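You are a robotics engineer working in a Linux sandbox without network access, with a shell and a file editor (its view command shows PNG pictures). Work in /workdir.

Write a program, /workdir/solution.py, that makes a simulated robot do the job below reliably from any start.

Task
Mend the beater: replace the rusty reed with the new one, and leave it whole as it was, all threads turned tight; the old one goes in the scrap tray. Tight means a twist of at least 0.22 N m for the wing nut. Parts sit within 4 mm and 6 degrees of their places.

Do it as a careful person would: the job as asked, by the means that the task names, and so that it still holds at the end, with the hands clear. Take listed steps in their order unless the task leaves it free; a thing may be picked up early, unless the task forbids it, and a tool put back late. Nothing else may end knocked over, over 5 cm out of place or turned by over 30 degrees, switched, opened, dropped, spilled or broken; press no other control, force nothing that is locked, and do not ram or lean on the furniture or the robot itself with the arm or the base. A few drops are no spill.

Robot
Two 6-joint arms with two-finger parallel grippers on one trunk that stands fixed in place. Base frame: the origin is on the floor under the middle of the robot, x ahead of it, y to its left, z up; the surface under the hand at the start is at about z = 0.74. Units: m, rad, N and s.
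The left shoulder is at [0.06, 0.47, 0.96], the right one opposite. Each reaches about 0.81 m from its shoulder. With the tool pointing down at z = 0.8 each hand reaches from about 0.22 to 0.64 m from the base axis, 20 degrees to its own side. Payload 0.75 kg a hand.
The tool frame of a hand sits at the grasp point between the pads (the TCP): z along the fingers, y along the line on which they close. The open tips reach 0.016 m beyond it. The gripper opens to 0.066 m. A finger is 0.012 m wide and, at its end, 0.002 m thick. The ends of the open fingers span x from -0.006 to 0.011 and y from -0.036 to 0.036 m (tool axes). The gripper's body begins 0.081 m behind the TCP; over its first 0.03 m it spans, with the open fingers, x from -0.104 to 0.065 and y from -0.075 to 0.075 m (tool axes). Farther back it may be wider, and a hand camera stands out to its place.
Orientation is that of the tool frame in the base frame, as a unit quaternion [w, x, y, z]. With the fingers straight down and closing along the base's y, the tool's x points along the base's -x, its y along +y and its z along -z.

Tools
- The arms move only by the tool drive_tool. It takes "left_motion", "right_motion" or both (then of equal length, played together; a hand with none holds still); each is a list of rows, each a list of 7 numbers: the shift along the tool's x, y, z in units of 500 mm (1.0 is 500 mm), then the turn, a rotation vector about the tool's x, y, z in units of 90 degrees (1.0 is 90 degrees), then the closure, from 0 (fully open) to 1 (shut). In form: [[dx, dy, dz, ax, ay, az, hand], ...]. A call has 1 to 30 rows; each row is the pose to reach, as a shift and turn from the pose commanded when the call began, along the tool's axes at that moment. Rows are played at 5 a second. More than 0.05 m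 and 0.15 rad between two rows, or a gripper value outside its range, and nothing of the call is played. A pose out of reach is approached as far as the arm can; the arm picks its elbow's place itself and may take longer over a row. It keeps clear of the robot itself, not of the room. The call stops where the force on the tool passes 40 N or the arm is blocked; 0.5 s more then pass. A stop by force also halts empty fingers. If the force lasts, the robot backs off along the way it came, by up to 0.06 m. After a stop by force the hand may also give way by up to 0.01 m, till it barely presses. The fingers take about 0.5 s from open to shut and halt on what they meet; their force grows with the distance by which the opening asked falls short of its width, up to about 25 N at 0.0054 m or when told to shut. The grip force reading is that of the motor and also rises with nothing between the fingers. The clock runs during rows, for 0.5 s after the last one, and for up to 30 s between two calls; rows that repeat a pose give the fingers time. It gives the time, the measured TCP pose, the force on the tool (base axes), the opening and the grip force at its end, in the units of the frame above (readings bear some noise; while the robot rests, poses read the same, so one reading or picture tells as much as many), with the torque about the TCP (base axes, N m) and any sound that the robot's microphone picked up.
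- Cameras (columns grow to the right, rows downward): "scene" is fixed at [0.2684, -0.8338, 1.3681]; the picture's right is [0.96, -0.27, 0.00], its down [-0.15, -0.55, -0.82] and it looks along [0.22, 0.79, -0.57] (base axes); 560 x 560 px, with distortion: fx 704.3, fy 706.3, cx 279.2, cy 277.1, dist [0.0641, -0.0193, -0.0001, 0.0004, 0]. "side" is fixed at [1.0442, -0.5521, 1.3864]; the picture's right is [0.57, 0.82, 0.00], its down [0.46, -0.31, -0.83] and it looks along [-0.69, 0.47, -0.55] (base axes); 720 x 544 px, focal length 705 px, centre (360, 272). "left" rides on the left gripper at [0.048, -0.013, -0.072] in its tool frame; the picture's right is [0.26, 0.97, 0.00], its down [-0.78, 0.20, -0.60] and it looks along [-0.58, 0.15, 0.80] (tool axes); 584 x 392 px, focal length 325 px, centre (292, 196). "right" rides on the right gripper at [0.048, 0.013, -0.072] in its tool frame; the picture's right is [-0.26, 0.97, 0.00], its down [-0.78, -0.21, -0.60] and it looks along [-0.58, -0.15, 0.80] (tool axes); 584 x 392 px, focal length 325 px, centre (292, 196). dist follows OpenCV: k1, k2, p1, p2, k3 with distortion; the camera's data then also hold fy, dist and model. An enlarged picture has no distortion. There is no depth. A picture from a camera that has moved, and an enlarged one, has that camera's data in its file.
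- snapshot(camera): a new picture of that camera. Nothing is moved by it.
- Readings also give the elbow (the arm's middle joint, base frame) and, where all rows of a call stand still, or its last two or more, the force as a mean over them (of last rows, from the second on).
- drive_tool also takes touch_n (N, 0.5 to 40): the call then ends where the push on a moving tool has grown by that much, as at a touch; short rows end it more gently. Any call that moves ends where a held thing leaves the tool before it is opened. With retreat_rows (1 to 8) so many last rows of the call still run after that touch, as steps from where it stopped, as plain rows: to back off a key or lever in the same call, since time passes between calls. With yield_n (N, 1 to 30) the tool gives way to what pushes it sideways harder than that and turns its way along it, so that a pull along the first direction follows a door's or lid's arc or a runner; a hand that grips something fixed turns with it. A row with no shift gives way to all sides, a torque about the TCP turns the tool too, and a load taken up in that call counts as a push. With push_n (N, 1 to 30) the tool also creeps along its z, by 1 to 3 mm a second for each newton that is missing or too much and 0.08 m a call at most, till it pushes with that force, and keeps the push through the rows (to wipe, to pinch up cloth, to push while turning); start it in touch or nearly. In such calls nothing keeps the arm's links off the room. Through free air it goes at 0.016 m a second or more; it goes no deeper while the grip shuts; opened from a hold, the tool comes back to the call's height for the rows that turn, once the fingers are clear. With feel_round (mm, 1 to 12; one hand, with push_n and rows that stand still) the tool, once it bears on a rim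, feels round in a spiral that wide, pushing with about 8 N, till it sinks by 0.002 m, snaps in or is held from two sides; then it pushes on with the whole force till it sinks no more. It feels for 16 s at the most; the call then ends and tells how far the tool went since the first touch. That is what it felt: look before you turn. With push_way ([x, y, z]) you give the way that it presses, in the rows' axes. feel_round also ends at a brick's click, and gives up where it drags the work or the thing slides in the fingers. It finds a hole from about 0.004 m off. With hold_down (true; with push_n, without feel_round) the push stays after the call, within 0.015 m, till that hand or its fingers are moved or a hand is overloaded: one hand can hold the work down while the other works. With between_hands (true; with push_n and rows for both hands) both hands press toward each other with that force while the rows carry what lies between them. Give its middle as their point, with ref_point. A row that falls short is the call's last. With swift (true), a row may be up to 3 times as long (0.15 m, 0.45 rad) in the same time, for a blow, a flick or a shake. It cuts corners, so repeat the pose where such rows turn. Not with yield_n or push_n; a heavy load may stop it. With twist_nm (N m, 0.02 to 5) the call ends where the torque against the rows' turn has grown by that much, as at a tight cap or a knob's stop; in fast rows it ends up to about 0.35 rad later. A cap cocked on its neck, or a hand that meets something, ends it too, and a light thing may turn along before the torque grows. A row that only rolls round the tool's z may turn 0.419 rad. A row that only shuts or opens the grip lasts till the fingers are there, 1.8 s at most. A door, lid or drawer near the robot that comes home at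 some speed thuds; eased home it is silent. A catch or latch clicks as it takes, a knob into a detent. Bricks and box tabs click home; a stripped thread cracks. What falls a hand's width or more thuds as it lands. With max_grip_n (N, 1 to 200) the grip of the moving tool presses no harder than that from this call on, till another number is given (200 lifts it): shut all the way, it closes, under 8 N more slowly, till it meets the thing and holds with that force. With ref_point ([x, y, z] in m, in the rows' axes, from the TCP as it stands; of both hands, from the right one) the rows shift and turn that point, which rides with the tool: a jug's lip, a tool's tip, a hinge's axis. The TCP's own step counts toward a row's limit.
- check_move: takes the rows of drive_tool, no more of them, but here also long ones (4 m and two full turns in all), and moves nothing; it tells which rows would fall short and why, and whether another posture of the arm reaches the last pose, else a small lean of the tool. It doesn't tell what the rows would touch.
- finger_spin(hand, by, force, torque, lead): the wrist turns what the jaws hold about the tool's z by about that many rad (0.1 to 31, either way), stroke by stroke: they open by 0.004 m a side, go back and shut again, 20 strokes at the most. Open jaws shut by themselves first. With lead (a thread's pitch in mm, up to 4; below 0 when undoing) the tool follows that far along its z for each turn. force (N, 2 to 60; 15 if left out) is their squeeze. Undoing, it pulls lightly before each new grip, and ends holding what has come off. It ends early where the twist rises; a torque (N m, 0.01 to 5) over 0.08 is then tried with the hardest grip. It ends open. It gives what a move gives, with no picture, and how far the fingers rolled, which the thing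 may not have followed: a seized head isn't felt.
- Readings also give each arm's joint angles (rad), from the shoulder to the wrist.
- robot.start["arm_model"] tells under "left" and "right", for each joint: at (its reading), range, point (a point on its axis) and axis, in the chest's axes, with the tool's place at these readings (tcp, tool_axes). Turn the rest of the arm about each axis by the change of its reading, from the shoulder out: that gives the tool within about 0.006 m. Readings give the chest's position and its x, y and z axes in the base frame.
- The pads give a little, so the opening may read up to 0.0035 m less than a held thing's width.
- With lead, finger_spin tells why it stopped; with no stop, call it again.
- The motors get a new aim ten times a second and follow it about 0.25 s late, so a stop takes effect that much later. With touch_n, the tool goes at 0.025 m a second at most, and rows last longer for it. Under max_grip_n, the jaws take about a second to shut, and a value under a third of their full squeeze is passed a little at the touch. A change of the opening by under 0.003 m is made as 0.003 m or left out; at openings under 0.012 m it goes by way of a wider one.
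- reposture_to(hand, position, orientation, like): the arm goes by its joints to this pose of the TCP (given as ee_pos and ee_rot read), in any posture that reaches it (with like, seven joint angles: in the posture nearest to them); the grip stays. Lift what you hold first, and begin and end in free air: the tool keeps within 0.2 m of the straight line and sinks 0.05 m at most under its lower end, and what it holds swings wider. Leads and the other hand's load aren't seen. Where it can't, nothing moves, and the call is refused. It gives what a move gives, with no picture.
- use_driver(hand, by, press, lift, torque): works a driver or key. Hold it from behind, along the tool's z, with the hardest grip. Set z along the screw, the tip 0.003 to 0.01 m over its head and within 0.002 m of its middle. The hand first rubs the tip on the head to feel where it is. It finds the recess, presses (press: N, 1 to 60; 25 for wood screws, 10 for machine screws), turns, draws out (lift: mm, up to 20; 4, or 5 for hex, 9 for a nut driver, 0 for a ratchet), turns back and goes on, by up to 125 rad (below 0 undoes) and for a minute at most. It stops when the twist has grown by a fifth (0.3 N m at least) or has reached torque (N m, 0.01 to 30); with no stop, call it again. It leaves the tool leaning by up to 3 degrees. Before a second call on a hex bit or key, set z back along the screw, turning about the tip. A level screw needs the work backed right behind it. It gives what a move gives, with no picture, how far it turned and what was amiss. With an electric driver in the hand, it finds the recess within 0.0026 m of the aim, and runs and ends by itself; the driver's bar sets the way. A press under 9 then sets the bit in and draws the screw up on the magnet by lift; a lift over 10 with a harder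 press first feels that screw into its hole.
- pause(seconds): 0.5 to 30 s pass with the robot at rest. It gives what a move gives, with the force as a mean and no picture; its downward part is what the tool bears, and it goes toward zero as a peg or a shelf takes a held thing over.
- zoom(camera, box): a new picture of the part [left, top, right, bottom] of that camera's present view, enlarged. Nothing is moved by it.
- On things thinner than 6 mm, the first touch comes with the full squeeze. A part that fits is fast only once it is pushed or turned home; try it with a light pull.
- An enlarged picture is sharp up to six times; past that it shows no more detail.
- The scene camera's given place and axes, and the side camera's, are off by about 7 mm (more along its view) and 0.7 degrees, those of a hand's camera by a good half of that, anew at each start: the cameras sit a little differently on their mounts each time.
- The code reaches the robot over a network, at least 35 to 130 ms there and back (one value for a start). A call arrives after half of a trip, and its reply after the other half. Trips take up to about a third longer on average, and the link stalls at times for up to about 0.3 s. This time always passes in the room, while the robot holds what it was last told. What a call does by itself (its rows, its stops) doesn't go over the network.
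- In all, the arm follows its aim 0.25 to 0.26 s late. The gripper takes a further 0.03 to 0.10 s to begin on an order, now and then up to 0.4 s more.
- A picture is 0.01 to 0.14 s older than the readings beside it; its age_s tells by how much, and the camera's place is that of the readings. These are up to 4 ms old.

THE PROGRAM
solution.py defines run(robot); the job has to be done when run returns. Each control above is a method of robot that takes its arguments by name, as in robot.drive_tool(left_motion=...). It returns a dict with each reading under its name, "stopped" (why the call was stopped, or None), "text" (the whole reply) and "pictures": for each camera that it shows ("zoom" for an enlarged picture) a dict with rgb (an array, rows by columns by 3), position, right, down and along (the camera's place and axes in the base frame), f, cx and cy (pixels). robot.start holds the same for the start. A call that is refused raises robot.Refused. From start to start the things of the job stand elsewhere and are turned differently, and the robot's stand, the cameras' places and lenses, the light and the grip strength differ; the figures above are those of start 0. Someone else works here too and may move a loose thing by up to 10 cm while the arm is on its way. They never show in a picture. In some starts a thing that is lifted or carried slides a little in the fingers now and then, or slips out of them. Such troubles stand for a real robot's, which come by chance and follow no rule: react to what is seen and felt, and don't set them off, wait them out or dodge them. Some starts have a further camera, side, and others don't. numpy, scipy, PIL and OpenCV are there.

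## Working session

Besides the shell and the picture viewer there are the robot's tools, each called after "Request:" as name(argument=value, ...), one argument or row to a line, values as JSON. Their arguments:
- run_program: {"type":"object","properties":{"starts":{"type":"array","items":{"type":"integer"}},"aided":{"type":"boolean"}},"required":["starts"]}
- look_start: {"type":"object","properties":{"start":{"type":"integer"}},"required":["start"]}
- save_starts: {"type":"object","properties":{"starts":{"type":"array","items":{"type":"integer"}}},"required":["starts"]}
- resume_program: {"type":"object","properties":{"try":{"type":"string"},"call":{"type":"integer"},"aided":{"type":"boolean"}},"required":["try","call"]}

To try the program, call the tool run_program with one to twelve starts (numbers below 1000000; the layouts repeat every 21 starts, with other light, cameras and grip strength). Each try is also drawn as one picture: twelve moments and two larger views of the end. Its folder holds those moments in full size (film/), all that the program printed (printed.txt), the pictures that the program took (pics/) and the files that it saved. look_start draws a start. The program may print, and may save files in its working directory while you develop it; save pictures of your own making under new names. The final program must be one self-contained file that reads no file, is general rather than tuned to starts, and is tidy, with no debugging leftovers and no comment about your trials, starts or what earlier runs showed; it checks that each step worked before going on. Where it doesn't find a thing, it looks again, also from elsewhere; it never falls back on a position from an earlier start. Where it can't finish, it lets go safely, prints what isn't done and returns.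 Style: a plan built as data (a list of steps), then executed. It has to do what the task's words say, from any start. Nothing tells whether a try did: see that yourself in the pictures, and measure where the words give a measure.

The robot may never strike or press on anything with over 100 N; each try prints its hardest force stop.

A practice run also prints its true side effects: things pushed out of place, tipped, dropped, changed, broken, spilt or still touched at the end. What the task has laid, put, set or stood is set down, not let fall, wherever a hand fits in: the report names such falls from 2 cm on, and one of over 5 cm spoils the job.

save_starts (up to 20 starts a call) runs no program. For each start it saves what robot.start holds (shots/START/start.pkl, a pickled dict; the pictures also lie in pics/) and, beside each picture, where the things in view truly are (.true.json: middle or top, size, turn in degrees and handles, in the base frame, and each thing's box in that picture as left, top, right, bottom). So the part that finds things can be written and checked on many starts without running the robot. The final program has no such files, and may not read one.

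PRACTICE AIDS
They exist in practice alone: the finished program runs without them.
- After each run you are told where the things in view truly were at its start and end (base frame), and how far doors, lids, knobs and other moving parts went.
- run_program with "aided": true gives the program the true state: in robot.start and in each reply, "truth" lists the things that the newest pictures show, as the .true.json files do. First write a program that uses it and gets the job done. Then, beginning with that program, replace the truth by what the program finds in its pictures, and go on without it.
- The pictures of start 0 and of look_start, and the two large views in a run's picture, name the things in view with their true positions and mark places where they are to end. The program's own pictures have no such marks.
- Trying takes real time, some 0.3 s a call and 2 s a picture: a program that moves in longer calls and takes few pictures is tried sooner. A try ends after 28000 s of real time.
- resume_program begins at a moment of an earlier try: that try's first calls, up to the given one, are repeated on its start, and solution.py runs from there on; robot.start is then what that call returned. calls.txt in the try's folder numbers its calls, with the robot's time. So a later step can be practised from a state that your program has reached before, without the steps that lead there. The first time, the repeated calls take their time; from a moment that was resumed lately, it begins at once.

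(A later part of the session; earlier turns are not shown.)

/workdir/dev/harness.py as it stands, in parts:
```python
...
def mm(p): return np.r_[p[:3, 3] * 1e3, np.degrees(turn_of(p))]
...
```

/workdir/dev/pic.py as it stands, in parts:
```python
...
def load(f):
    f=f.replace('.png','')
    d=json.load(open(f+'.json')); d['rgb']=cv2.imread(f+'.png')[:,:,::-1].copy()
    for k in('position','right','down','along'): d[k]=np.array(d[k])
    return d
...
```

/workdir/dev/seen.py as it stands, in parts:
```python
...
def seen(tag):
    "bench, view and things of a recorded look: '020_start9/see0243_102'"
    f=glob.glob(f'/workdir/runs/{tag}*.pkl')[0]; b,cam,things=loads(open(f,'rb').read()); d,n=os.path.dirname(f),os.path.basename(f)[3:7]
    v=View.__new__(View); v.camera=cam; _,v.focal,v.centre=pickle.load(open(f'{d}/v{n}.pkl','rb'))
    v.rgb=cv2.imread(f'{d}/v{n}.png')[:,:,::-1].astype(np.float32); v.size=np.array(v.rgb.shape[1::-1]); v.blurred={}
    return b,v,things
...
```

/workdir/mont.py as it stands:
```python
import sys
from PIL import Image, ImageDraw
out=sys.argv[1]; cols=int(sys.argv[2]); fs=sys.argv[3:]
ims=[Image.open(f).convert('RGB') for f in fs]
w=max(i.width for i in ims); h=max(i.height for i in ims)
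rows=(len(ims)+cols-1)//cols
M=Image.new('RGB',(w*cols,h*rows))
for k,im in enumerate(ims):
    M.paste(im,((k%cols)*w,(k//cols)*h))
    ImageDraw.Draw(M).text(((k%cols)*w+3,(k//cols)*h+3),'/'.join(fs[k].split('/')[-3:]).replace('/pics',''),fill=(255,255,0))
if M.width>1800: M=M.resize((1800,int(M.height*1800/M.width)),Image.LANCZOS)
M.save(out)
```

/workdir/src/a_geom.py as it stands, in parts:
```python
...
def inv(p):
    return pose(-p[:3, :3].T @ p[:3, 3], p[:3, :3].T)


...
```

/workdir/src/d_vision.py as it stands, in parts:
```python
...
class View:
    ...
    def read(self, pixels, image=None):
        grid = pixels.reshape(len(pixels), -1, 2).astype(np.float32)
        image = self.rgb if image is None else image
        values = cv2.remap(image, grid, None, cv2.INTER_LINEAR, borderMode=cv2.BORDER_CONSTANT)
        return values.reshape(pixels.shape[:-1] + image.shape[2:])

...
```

```bash
cd /workdir; for s in 315 316 321 322; do echo == $s; sed -n '/^\[11\]/,$p' runs/031_start$s/trace.txt | grep -E 'stroke|^\[' | awk '/^\[/{printf "\n%s ", $1} /stroke/{printf "%s/%s/%s ", substr($3,4), $4, $5}'; echo; done
```

```text
== 315

[11] 0.68/j1.98/T0.02 0.20/j1.98/T0.05 9.70/j1.97/T0.08 9.21/j1.95/T0.06 8.77/j1.93/T0.06 8.33/j1.93/T0.05 7.86/j1.93/T0.12 7.38/j1.89/T0.03 6.88/j1.88/T0.05 6.35/j1.87/T0.06 5.86/j1.84/T0.07 5.36/j1.85/T0.07 4.88/j1.84/T0.03 4.85/j-0.88/T-0.04 4.85/j-0.87/T0.30 4.84/j-0.83/T0.48 4.84/j-0.82/T0.11 4.87/j-0.79/T0.15 4.86/j-0.73/T0.24 4.85/j-0.68/T0.28 4.84/j-0.62/T0.31 4.83/j-0.57/T0.38 4.83/j-0.56/T0.06 
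[12] 0.49/j1.82/T0.07 9.99/j1.80/T0.06 9.46/j1.79/T0.05 8.96/j1.79/T0.05 8.46/j1.77/T0.01 7.97/j1.76/T-0.02 7.48/j1.76/T0.07 6.95/j1.76/T0.07 6.47/j1.76/T0.09 5.96/j1.71/T0.07 5.42/j1.72/T0.02 4.90/j1.72/T0.01 4.85/j-0.97/T-0.25 4.85/j-0.96/T0.26 4.84/j-0.91/T0.30 4.83/j-0.86/T0.36 4.83/j-0.86/T0.10 4.82/j-0.84/T0.35 4.81/j-0.79/T0.40 4.81/j-0.78/T0.10 
[13] 
[14] 
== 316

[11] 0.71/j1.99/T0.06 0.19/j1.97/T0.10 9.64/j1.97/T0.01 9.10/j1.97/T0.07 8.57/j1.94/T0.06 8.03/j1.94/T0.07 7.46/j1.94/T0.09 6.93/j1.95/T0.04 6.39/j1.95/T0.04 5.89/j1.95/T0.04 5.37/j1.91/T0.01 4.83/j1.90/T0.08 4.70/j1.88/T0.11 4.70/j-1.01/T-0.13 4.70/j-1.00/T0.18 4.70/j-0.94/T0.21 4.70/j-0.89/T0.31 4.70/j-0.83/T0.46 4.70/j-0.83/T0.09 4.70/j-0.80/T0.29 4.70/j-0.76/T0.39 4.70/j-0.75/T0.10 
[12] 0.55/j2.00/T0.05 0.05/j1.98/T0.06 9.57/j1.99/T0.06 9.08/j1.96/T0.02 8.60/j1.96/T0.09 8.10/j1.93/T0.06 7.59/j1.93/T0.04 7.10/j1.89/T0.07 6.60/j1.88/T0.08 6.11/j1.86/T0.09 5.55/j1.83/T0.10 4.99/j1.82/T0.13 4.87/j-0.65/T-0.13 4.87/j-0.63/T0.17 4.86/j-0.59/T0.25 4.85/j-0.53/T0.28 4.84/j-0.47/T0.29 4.84/j-0.42/T0.35 4.83/j-0.41/T-0.02 4.74/j-0.44/T0.35 4.73/j-0.37/T0.34 4.73/j-0.37/T0.01 
[13] 
[14] 
== 321

[11] 0.43/j1.13/T0.06 9.92/j1.13/T0.06 9.37/j1.12/T0.04 8.81/j1.12/T0.09 8.29/j1.12/T0.11 7.75/j1.08/T0.10 7.21/j1.08/T0.06 6.64/j1.04/T0.09 6.09/j1.02/T0.10 5.51/j1.04/T0.02 4.98/j1.02/T0.07 4.70/j1.02/T0.03 4.70/j-1.62/T-0.09 4.70/j-1.59/T0.14 4.70/j-1.54/T0.26 4.70/j-1.49/T0.29 4.70/j-1.43/T0.36 4.70/j-1.43/T0.02 4.71/j-1.41/T0.34 4.70/j-1.35/T0.38 4.70/j-1.35/T0.03 
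[12] 0.40/j2.00/T0.02 9.90/j1.97/T0.08 9.39/j1.95/T0.09 8.89/j1.93/T0.09 8.38/j1.93/T0.08 7.88/j1.90/T0.08 7.38/j1.88/T0.05 6.89/j1.88/T0.05 6.37/j1.85/T0.05 5.85/j1.84/T0.07 5.34/j1.79/T0.08 4.82/j1.76/T0.01 4.73/j-0.78/T-0.21 4.73/j-0.78/T0.23 4.72/j-0.72/T0.31 4.71/j-0.67/T0.36 4.71/j-0.67/T0.08 4.70/j-0.65/T0.28 4.70/j-0.59/T0.28 4.70/j-0.54/T0.37 4.70/j-0.53/T0.05 
[13] 
[14] 
== 322

[11] 0.74/j1.98/T0.10 0.23/j1.99/T0.04 9.74/j1.98/T0.06 9.27/j1.95/T0.04 8.76/j1.97/T0.05 8.22/j1.97/T0.07 7.69/j1.96/T0.07 7.13/j1.95/T0.04 6.60/j1.94/T0.13 6.09/j1.93/T0.08 5.51/j1.93/T0.02 5.01/j1.91/T0.10 4.70/j1.51/T-0.18 4.70/j1.52/T0.17 4.70/j1.57/T0.26 4.70/j1.62/T0.32 4.70/j1.68/T0.35 4.70/j1.69/T0.01 4.70/j-1.46/T0.38 4.70/j-1.41/T0.40 4.70/j-1.41/T0.07 
[12] 0.56/j1.99/T0.03 0.05/j1.98/T0.02 9.54/j1.98/T0.07 9.03/j1.97/T0.05 8.53/j1.96/T-0.00 8.02/j1.93/T0.04 7.52/j1.92/T0.07 7.00/j1.89/T0.06 6.47/j1.89/T0.07 5.95/j1.84/T0.02 5.47/j1.84/T0.03 4.98/j1.78/T0.07 4.77/j-0.33/T-0.17 4.77/j-0.33/T0.18 4.76/j-0.27/T0.26 4.75/j-0.22/T0.34 4.74/j-0.16/T0.37 4.74/j-0.15/T0.00 4.81/j-0.16/T0.33 4.80/j-0.10/T0.40 4.80/j-0.10/T0.05 
[13] 
[14] 
```

```bash
cd /workdir; grep -E '^see02(7[6-9]|8[0-9]|9[0-2])' runs/031_start316/sees.txt | cut -c1-175; python - <<'E'
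import pickle,numpy as np
L=pickle.load(open('/workdir/runs/031_start316/log.pkl','rb'))
for i,t,k,r in L:
    if 270<=i<=290 and t=='drive_tool':
        s='right' if 'right_motion' in k else 'left'
        print(i,s,len(k[s+'_motion']),np.round(np.array(k[s+'_motion'][-1][:3])*500,1),r[s+'_ee_pos'],r[s+'_force'],r[s+'_width'],r['clock'],r.get('heard'))
E
d=runs/031_start316; python mont.py /tmp/m1.png 3 $d/v0276.png $d/v0279.png $d/v0285.png $d/v0277.png $d/v0280.png $d/v0286.png
```

```text
see0276_122 left  beater ok=True n=167 share=0.82 surprise=1.0 moved=[ 0.51  0.02  0.3   0.01 -0.07  0.14] prior=[0.76 0.87 0.43 0.09 0.13 0.29] 0.3s
see0276_123 left  new reed ok=True n=158 share=0.98 surprise=0.7 moved=[ 0.28  0.   -0.34  0.   -0.17 -0.06] prior=[0.68 0.8  0.66 0.45 0.38 0.42] 0.1s
see0277_124 right beater ok=True n=43 share=1.00 surprise=0.2 moved=[ 0.18  0.07  0.06  0.01 -0.   -0.04] prior=[0.49 1.25 0.54 0.14 0.12 0.17] 0.1s
see0277_125 right new reed ok=True n=44 share=0.98 surprise=0.7 moved=[-0.19  0.01  0.06  0.01  0.17  0.04] prior=[0.26 1.08 0.56 0.2  0.26 0.25] 0.5s
see0279_126 left  beater ok=True n=85 share=0.90 surprise=0.3 moved=[ 0.05  0.17 -0.09  0.02 -0.01 -0.01] prior=[0.57 0.54 0.22 0.07 0.1  0.23] 0.1s
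see0279_127 left  new reed ok=True n=178 share=0.99 surprise=1.1 moved=[-0.34  0.45 -0.25 -0.04  0.17 -0.05] prior=[0.78 0.76 0.65 0.35 0.37 0.37] 0.1s
see0280_128 right new reed ok=True n=43 share=0.99 surprise=0.1 moved=[-0.11  0.01  0.05 -0.    0.06  0.01] prior=[0.29 1.07 0.54 0.18 0.2  0.22] 0.5s
see0285_129 left  beater ok=True n=161 share=0.81 surprise=0.1 moved=[-0.3   0.01  0.06  0.    0.   -0.03] prior=[1.39 1.39 0.3  0.07 0.09 0.55] 0.8s
see0285_130 left  new reed ok=True n=172 share=0.98 surprise=0.6 moved=[ 0.25 -0.01  0.28 -0.03 -0.03 -0.07] prior=[0.59 0.57 0.49 0.32 0.34 0.35] 0.1s
see0286_131 right new reed ok=True n=43 share=0.99 surprise=0.1 moved=[-0.09  0.01  0.05  0.    0.04  0.02] prior=[0.28 1.07 0.53 0.19 0.2  0.23] 0.5s
see0291_132 left  beater ok=True n=91 share=0.97 surprise=20.3 moved=[24.73  8.34  0.27  0.53 -0.44  0.64] prior=[5.89 6.22 3.   0.41 0.45 2.05] 0.6s
see0291_133 left  new reed ok=True n=110 share=0.98 surprise=3.3 moved=[-2.68 -3.8  -0.17 -0.5   0.19 -0.38] prior=[1.7  3.81 3.69 2.43 0.44 0.53] 0.6s
see0292_134 right beater ok=True n=57 share=0.79 surprise=0.0 moved=[ 0.13  0.04  0.02  0.    0.   -0.06] prior=[0.78 1.97 0.68 0.16 0.14 0.41] 0.3s
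see0292_135 right new reed ok=True n=42 share=0.98 surprise=0.4 moved=[ 0.19  0.04 -0.03 -0.01 -0.08  0.02] prior=[0.33 1.58 0.68 0.23 0.29 0.3 ] 0.5s
271 right 9 [-0.1  1.   3.4] [0.3457, -0.0252, 0.9191] [-0.1, -0.2, 1.4] 0.0067 735.7 None
272 right 9 [-0.4 -1.  -0.3] [0.3473, -0.0246, 0.9199] [-0.7, 1.0, 2.7] 0.0067 738.0 None
273 right 9 [-0.   0.4  0.3] [0.3471, -0.024, 0.919] [0.9, 0.6, 2.0] 0.0067 740.4 None
274 right 9 [ 0.4  0.3 -0.3] [0.3463, -0.0247, 0.9194] [0.3, -0.6, 1.7] 0.0067 742.8 None
275 right 4 [-0.3  0.6  7.1] [0.3466, -0.0236, 0.9123] [1.2, 1.0, 2.3] 0.0067 744.1 None
278 right 13 [-3.2  4.6 56. ] [0.3449, -0.0238, 0.8562] [-0.4, -0.2, 1.7] 0.0067 751.6 None
281 right 2 [ 0.2 -0.7  2.2] [0.3449, -0.0234, 0.8539] [1.0, 1.3, 2.1] 0.0067 757.8 None
282 right 2 [ 0.6 -0.9 -0. ] [0.3458, -0.024, 0.8538] [-0.5, -0.3, 1.5] 0.0067 758.8 None
283 right 2 [0. 0. 0.] [0.3458, -0.0253, 0.8509] [-1.8, -2.6, 0.7] 0.0067 759.7 None
284 right 2 [ -2.8  -1.9 -17.1] [0.3448, -0.0236, 0.8538] [7.6, 12.4, -3.8] 0.0067 760.7 None
287 left 3 [0. 0. 0.] [0.1908, 0.0186, 0.9644] [-1.3, -1.1, -0.3] 0.056 767.6 None
288 right 2 [-1.4 -1.9 -8.5] [0.3447, -0.0237, 0.8584] [0.3, 0.6, -7.0] 0.0067 768.6 None
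289 right 8 [  6.2  62.1 -84.7] [0.2778, -0.0322, 0.9417] [5.6, 11.8, -1.8] 0.0067 771.0 None
290 left 3 [  5.4 -30.7 -19.7] [0.1639, -0.002, 0.9744] [0.6, 8.3, -0.7] 0.056 772.3 None
```

View /tmp/m1.png

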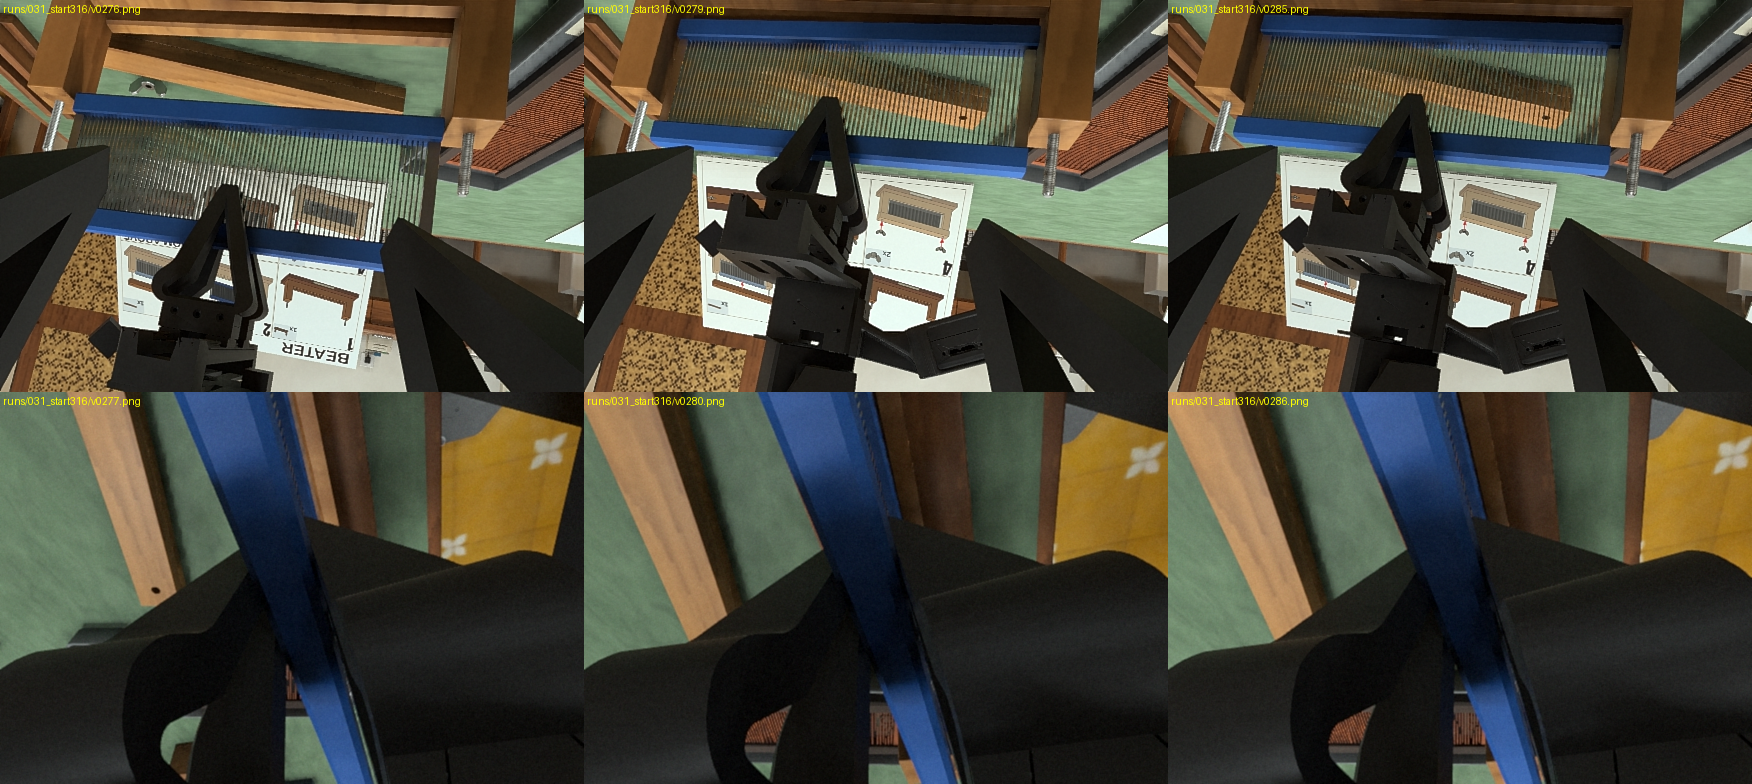

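```bash
cd /workdir; export OMP_NUM_THREADS=1 OPENBLAS_NUM_THREADS=1; d=runs/031_start316; python mont.py /tmp/m1.png 2 $d/see0276_122.jpg $d/see0279_126.jpg $d/see0285_129.jpg $d/see0291_132.jpg; python - <<'E'
exec(open('/workdir/dev/seen.py').read())
for t in ('see0276_122','see0279_126','see0280_128','see0285_129','see0286_131','see0291_132','see0292_134'):
    b,v,th=seen('031_start316/'+t); print(t,mm(b.frame.pose),mm(inv(b.frame.pose)@b.new_reed.pose))
E
cat src/d_vision.py | sed -n 1,293p
```

```text
see0276_122 [345.34 -30.58 739.4   -0.     0.     0.26] [ -0.18   0.88 104.     0.24   0.19 179.8 ]
see0279_126 [345.59 -30.42 739.32  -0.     0.     0.32] [  -0.78    0.3    47.88    0.5    -0.08 -179.3 ]
see0280_128 [345.64 -30.37 739.36  -0.     0.     0.3 ] [  -1.14    0.65   47.7     0.26   -0.17 -179.34]
see0285_129 [322.35 -37.51 739.36  -0.     0.    -0.25] [  22.16    8.12   45.34    0.37   -0.04 -179.53]
see0286_131 [321.93 -37.55 739.37  -0.     0.    -0.26] [  22.73    8.1    45.57    0.41   -0.09 -179.58]
see0291_132 [321.93 -37.54 739.36  -0.     0.    -0.26] [-46.14  -0.32 133.58  -0.04  -0.21 179.81]
see0292_134 [344.33 -31.96 739.42  -0.     0.     0.31] [-69.07  -7.31 133.34   0.11   0.46 179.2 ]


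# ---------------------------------------------------------------- seeing

def likeness(colour, rgb):
    """From 0 to 1: how well pixel values go with a colour's name."""
    r, g, b = np.moveaxis(np.log(np.asarray(rgb, np.float32) + 6), -1, 0)
    green = np.minimum(g - r, g - b + 0.04)
    measure = {"wood": lambda: np.minimum((r - g) / 0.12, (r - 3.6) / 0.3),
               "blue": lambda: (b - r - 0.2) / 0.3,
               "mat": lambda: green / 0.1,
               "metal": lambda: 1.3 - green / 0.1,
               "grey": lambda: np.minimum(1.3 - green / 0.1, 2 - np.abs(r - b) / 0.2),
               "dark": lambda: (4.5 - np.maximum(np.maximum(r, g), b)) / 0.3}[colour]()
    return np.clip(measure, 0, 1)


def blocked(eye, points, solids, swell=0.0):
    """Which of the sight lines from the eye to the points pass through one of the solids."""
    hit = np.zeros(len(points), bool)
    for shape, where in solids:
        own_eye, ways = (eye - where[:3, 3]) @ where[:3, :3], (points - eye) @ where[:3, :3]
        for part in shape:
            start = part.planes[:, :3] @ own_eye + part.planes[:, 3] - swell
            rate = ways @ part.planes[:, :3].T
            rate[np.abs(rate) < 1e-9] = 1e-9
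            share = -start / rate
            enter = np.where(rate < 0, share, 0).max(axis=1).clip(0)
            leave = np.where(rate > 0, share, 1).min(axis=1).clip(None, 1)
            hit |= enter < leave
    return hit


class View:
    """A picture, free of distortion, and the camera that took it."""

    def __init__(self, picture, camera):
        self.camera = camera
        self.focal = np.array([picture["f"], picture.get("fy", picture["f"])], float)
        self.centre = np.array([picture["cx"], picture["cy"]], float)
        rgb = np.ascontiguousarray(picture["rgb"])
        if np.any(picture.get("dist", 0)):
            lens = np.array([[self.focal[0], 0, self.centre[0]], [0, self.focal[1], self.centre[1]], [0, 0, 1]])
            rgb = cv2.undistort(rgb, lens, np.asarray(picture["dist"], float))
        self.centre -= 0.5
        self.rgb = rgb.astype(np.float32)
        self.size = np.array(rgb.shape[1::-1])
        self.blurred = {}

    def pixels(self, points, eye=None):
        local = at(inv(self.camera.pose if eye is None else eye), points)
        return local[..., :2] / np.maximum(local[..., 2:], 1e-3) * self.focal + self.centre

    def inside(self, pixels, margin=3):
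        return np.all((pixels > margin) & (pixels < self.size - 1 - margin), axis=-1)

    def read(self, pixels, image=None):
        grid = pixels.reshape(len(pixels), -1, 2).astype(np.float32)
        image = self.rgb if image is None else image
        values = cv2.remap(image, grid, None, cv2.INTER_LINEAR, borderMode=cv2.BORDER_CONSTANT)
        return values.reshape(pixels.shape[:-1] + image.shape[2:])

    def tint(self, colour, blur):
        """The blurred likeness of the picture to a colour and to the mat."""
        if (colour, blur) not in self.blurred:
            both = np.dstack([likeness(colour, self.rgb), likeness("mat", self.rgb)])
            self.blurred[colour, blur] = cv2.GaussianBlur(both, (0, 0), blur * 0.6)
        return self.blurred[colour, blur]

    def hidden(self, points, margin=0.0):
        """Which of the points the robot or a thing hides from the camera."""
        eye = self.camera.pose[:3, 3]
        things = [thing for thing in self.camera.belief.things if thing is not self.camera.parent]
        rough = [solid for thing in things if thing.name in ROBOT_PARTS for solid in thing.solids()]
        fine = [solid for thing in things if thing.name not in ROBOT_PARTS for solid in thing.solids()]
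        return blocked(eye, points, rough, margin) | blocked(eye, points, fine, -0.1 * MM)


ROBOT_PARTS, FEWEST_MARKS = ("left", "right", "finger"), 15


class Marks:
    """Points on those edges of a thing that a view should show."""

    def __init__(self, view, thing, spacing=5, anywhere=False):
        self.view, self.thing = view, thing
        where = thing.pose
        eye = at(inv(where), view.camera.pose[:3, 3])
        a, b, n1, n2 = np.moveaxis(np.concatenate([part.edges for part in thing.shape]), 1, 0)
        part = np.concatenate([[i] * len(p.edges) for i, p in enumerate(thing.shape)]).astype(int)
        front1, front2 = (np.sum(unit(eye - a) * n, axis=1) for n in (n1, n2))
        outline = (front1 > 0) != (front2 > 0)
        crease = (np.minimum(front1, front2) > 0.12) & (np.sum(n1 * n2, axis=1) < 0.5)
        along, out = unit(b - a), unit(n1 + n2)
        side = unit(np.cross(along, eye - a))
        side *= np.sign(np.sum(side * out, axis=1))[:, None]
        inset = np.array([p.rounding for p in thing.shape])[part, None] * (
            np.where(outline[:, None], side, out) - n1 - n2)
        length = np.linalg.norm(unit(a - eye) - unit(b - eye), axis=1) * view.focal[0] * (outline | crease)
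        counts = np.diff(np.cumsum(np.minimum(length / spacing, 100)).astype(int), prepend=0)
        edge = np.repeat(np.arange(len(a)), counts)
        share = (np.arange(len(edge)) - (np.cumsum(counts) - counts)[edge] + 0.5) / counts[edge]
        points = (a + inset)[edge] + (b - a)[edge] * share[:, None]
        probes = at(where, points + out[edge] * MM)
        if anywhere:
            keep = ~blocked(view.camera.pose[:3, 3], probes, [(thing.shape, where)], -0.1 * MM)
        else:
            keep = view.inside(view.pixels(probes), 5)
            keep[keep] = ~view.hidden(probes[keep], 0 if thing.name == "finger" else 0.7 * MM)
            if thing.shape is TRAY:                   # what is close to the lens has an outline much like the tray's
                close = [other for other in thing.belief.things if other.parent is view.camera.parent]
                keep &= ~blocked(view.camera.pose[:3, 3], probes, sum((other.solids() for other in close), []), 3 * MM)
        self.edge, self.points, self.count = edge[keep], points[keep], int(keep.sum())
        self.along, self.side, self.outline = along[self.edge], side[self.edge], outline[self.edge]
        self.colours = np.array([p.colour for p in thing.shape])[part[self.edge]]
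        self.lengthwise = np.abs(self.along[:, 1]) > 0.9
        eye, beside = view.camera.pose[:3, 3], at(where, self.points + 2.5 * MM * self.side)
        behind = [solid for other in view.camera.belief.things for solid in other.solids()
                  if other.shape[0].colour == thing.shape[0].colour]
        self.stark = self.outline & ~blocked(eye, eye + 3 * (beside - eye), behind)

    def lay(self):
        """Their pixels, with unit steps along the edge and outward across it."""
        steps = np.stack([0 * self.along, self.along, self.side]) * 1e-4
        here, ahead, out = self.view.pixels(at(self.thing.pose, self.points + steps))
        tangent = unit(ahead - here)
        normal = tangent[:, ::-1] * (1, -1)
        return here, tangent, normal * np.sign(np.sum(normal * (out - here), axis=1))[:, None]

    def match(self, reach):
        """Look for each point's edge in the picture, up to so many pixels across it."""
        here, tangent, self.normal = self.lay()
        steps = np.arange(-reach - 4, reach + 4.1, 0.5)
        grid = (here[:, None, None] + self.normal[:, None, None] * steps[:, None, None]
                + tangent[:, None, None] * np.array([-2, -0.7, 0.7, 2])[:, None])
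        profile = self.view.read(np.clip(grid, 0, self.view.size - 1)).mean(axis=2)
        smooth = cv2.GaussianBlur(profile, (5, 1), 1.0)
        slope = np.linalg.norm(smooth[:, 9:-7] - smooth[:, 7:-9], axis=2)
        inner, outer = profile[:, 3:-13], profile[:, 13:-3]
        strength = np.linalg.norm(np.log(inner + 12) - np.log(outer + 12), axis=2)
        worth = np.minimum(slope / 8, 1) * (0.3 + np.tanh(strength / 0.4)) * (1 + slope / 200)
        for colour in set(self.colours):
            mine = self.colours == colour
            anyway = 0.7 if colour == "metal" else 0.05       # metal mirrors what is round it
            worth[mine] *= anyway + (1 - anyway) * likeness(colour, inner[mine])
            rim = mine & self.outline
            if colour in ("wood", "blue"):
                worth[rim] *= 1 - 0.5 * likeness(colour, outer[rim])
            if colour == "grey":
                worth[rim] *= 0.15 + 0.85 * likeness("mat", outer[rim])
        peak = (slope[:, 1:-1] >= slope[:, :-2]) & (slope[:, 1:-1] > slope[:, 2:])
        worth = worth[:, 1:-1] * peak
        best = np.argmax(worth * np.exp(-0.5 * (steps[9:-9] / (0.8 * reach)) ** 2), axis=1)
        row = np.arange(self.count)
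        low, top, high = (slope[row, best + k] for k in range(3))
        offset = steps[9:-9][best] + 0.25 * np.clip((low - high) / np.minimum(low - 2 * top + high, -1e-6), -1, 1)
        self.target = here + self.normal * offset[:, None]
        self.worth = np.clip(worth[row, best] - 0.1, 0, 1)
        self.bare = likeness("mat", profile[:, len(steps) // 2 - 7]) * (self.colours != "metal")

    def misfit(self):
        """Pixels by which the points miss their edges, how that changes with the thing's pose, and their weights."""
        camera, where = self.view.camera.pose, self.thing.pose
        points = at(where, self.points)
        local = at(inv(camera), points)
        miss = np.sum((self.view.pixels(points) - self.target) * self.normal, axis=1)
        across = self.normal * self.view.focal / local[:, 2:]
        rate = np.c_[across, -np.sum(across * local[:, :2], axis=1) / local[:, 2]] @ camera[:3, :3].T
        self.per_mm = self.view.focal[0] / local[:, 2] * MM
        shared = np.bincount(self.edge)[self.edge] * (0.2 ** 2 + (0.15 * self.per_mm) ** 2) / 2
        weight = self.worth * np.where(self.outline, 1, 0.5) / (0.5 ** 2 + shared)
        return miss, np.c_[rate, np.cross(points - where[:3, 3], rate)], weight

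    def votes(self):
        """For each point of the outline, how it speaks for the fit or against it: most where the mat shows instead."""
        miss = self.misfit()[0]
        hit = (np.abs(miss) < np.maximum(1.2, 0.5 * self.per_mm)) & (self.worth > 0.15)
        doubtful = np.where(self.colours == "metal", 0.8, 0.55)
        in_shade = (self.colours == "grey") & (self.points[:, 2] < 0.003)
        against = (doubtful + self.bare) * np.where(in_shade, 0.25, 1)
        return (np.where(hit, 1, -against) * np.where(self.stark, 1, 0.5))[self.outline]


def say_of(marks):
    """Weights for the points of outlines: the few on a long thing's ends count for more than those on its sides."""
    lengthwise = np.concatenate([m.lengthwise[m.outline] for m in marks] + [[]]) > 0
    say = np.where(lengthwise, 1, np.clip(0.7 * lengthwise.sum() / max((~lengthwise).sum(), 1), 1, 4))
    return say * len(say) / max(say.sum(), 1)


class Sighting:
    """The belief as it would be if these things show in the view near where a step of the errors takes them."""

    def __init__(self, view, things, step, reach):
        belief = view.camera.belief
        before = belief.state()
        self.marks, self.surprise, cov = [], 0.0, before[1]
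        for reach in [r for r in (12, 8, 5) if r < reach + 2] + [4, 3, 2.5]:
            belief.restore(before, step)
            self.marks = [marks for marks in (Marks(view, thing) for thing in things) if marks.count]
            for marks in self.marks:
                marks.match(reach)
            for _ in range(3 if self.marks else 0):
                info, pull = np.zeros_like(cov), np.zeros(len(cov))
                for marks in self.marks:
                    miss, rate, weight = marks.misfit()
                    weight *= np.where(marks.stark | (reach < 5), 1, 0.05) / (1 + (miss / (0.3 * reach)) ** 2) ** 2
                    rates = marks.thing.rates_from(view.camera)
                    info += rates.T @ (rate.T * weight @ rate) @ rates
                    pull -= rates.T @ (rate.T @ (miss * weight))
                keep = np.linalg.inv(np.eye(len(cov)) + info @ before[1])
                force = keep @ (info @ step + pull)
                step, cov = before[1] @ force, before[1] @ keep
                self.surprise = float(step @ force)
                belief.restore(before, step)
        votes = np.concatenate([marks.votes() for marks in self.marks] + [[]]) * say_of(self.marks)
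        self.count, self.share = len(votes), votes.clip(0).sum() / max(np.abs(votes).sum(), 1)
        self.score = votes.sum() - 0.5 * self.surprise
        self.step, self.state = step, (belief.state()[0], (cov + cov.T) / 2)
        belief.restore(before)

    def is_good(self, need):
        return self.count >= FEWEST_MARKS and self.share >= need and self.surprise < 45


def in_view(view, things):
    """Whether enough of these things should show in the view."""
    return sum(Marks(view, thing).outline.sum() for thing in things) >= FEWEST_MARKS


def guesses(view, things, keep=6):
    """Steps of the errors to begin a fit from: none, and where that is too unsure, the best by the colours."""
    cov, pivot = view.camera.belief.cov, things[0].pose[:3, 3]
    found = [(np.zeros(len(cov)), 3.0)]
    marks = [m for m in (Marks(view, thing, 4, anywhere=True) for thing in things) if m.outline.any()]
    if not marks:
        return found
    rates = things[0].rates_from(view.camera)
    spread = rates @ cov @ rates.T + 1e-12 * np.eye(6)
    root, chance = np.linalg.cholesky(spread), np.random.default_rng(0)
    slide = unit(np.linalg.solve(root, np.r_[things[0].pose[:3, 1], 0, 0, 0]))
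    points = np.concatenate([at(m.thing.pose, m.points[m.outline]) for m in marks])
    normals = np.concatenate([m.lay()[2][m.outline] for m in marks])
    colours = np.concatenate([m.colours[m.outline] for m in marks])
    odds = say_of(marks) * (0.15 + view.inside(view.pixels(points), -20))
    some = chance.choice(len(points), 100, p=odds / odds.sum())
    points, normals, colours = points[some], normals[some], colours[some]

    def pixels(draws):
        steps = draws @ root.T
        axes = Rotation.from_rotvec(steps[:, 3:]).as_matrix()
        return view.pixels((points - pivot) @ axes.transpose(0, 2, 1) + pivot + steps[:, None, :3])

    def rated(draws, blur):
        here, score = pixels(draws), -0.15 * np.sum(draws ** 2, axis=1)
        for colour in set(colours):
            mine, image = colours == colour, view.tint(colour, blur)
            inner, outer = (view.read(here[:, mine] + s * blur * normals[mine], image) for s in (-1, 1))
            score += np.sum(inner[..., 0] * (1.05 - outer[..., 0] + 0.6 * outer[..., 1]) - 0.5 * inner[..., 1], axis=1)
        return here, score

    draws = chance.normal(size=(40, 6))
    unsure = np.median(np.linalg.norm(pixels(draws) - pixels(0 * draws[:1]), axis=2))
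    found = [(np.zeros(len(cov)), float(np.clip(2.5 * unsure, 3, 8)))]
    if unsure < 2.5:
        return found
    size = np.ptp(view.pixels(points), axis=0).max()
    blur = int(np.clip(min(unsure / 3, size / 6), 2, 12))
    draws = 1.25 * chance.normal(size=(int(np.clip(150 * (unsure / blur) ** 2, 600, 6000)), 6))
    here, score = rated(draws, blur)
    for _ in range(keep):
        best = np.argmax(score)
        score[np.abs(here - here[best]).mean(axis=(1, 2)) < 1.5 * blur] = -np.inf
        draw = draws[best]
        for fine in np.maximum(blur // np.array([1, 1, 2, 2, 3, 12]), 2):
            scatter = chance.normal(size=(200, 6)) * min(1.2 * fine / unsure, 0.6)
            for near in (scatter, np.outer(np.linspace(-4, 4, 81), slide)):
                near = draw + np.r_[near, np.zeros((1, 6))]
                draw = near[np.argmax(rated(near, fine)[1])]
        found.append((cov @ rates.T @ np.linalg.solve(spread, root @ draw), 12))
    return found


def sight(view, things):
    """The best sighting of things that belong together; a poor one is tried again, shifted along their length."""
    best = max((Sighting(view, things, step, reach) for step, reach in guesses(view, things)), key=lambda s: s.score)
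    cov, rates = view.camera.belief.cov, things[0].pose[:3, 1] @ things[0].rates_from(view.camera)[:3]
    spread = np.sqrt(rates @ cov @ rates)
    if 0.5 < best.share < 0.9 and spread > 0.8 * MM:
        shifts = np.array([-3, -2, -1, 1, 2, 3]) * min(spread, 2.5 * MM)
        others = [Sighting(view, things, best.step + cov @ rates * shift / spread ** 2, 4) for shift in shifts]
        best = max([best] + others, key=lambda s: s.score)
    return best
```

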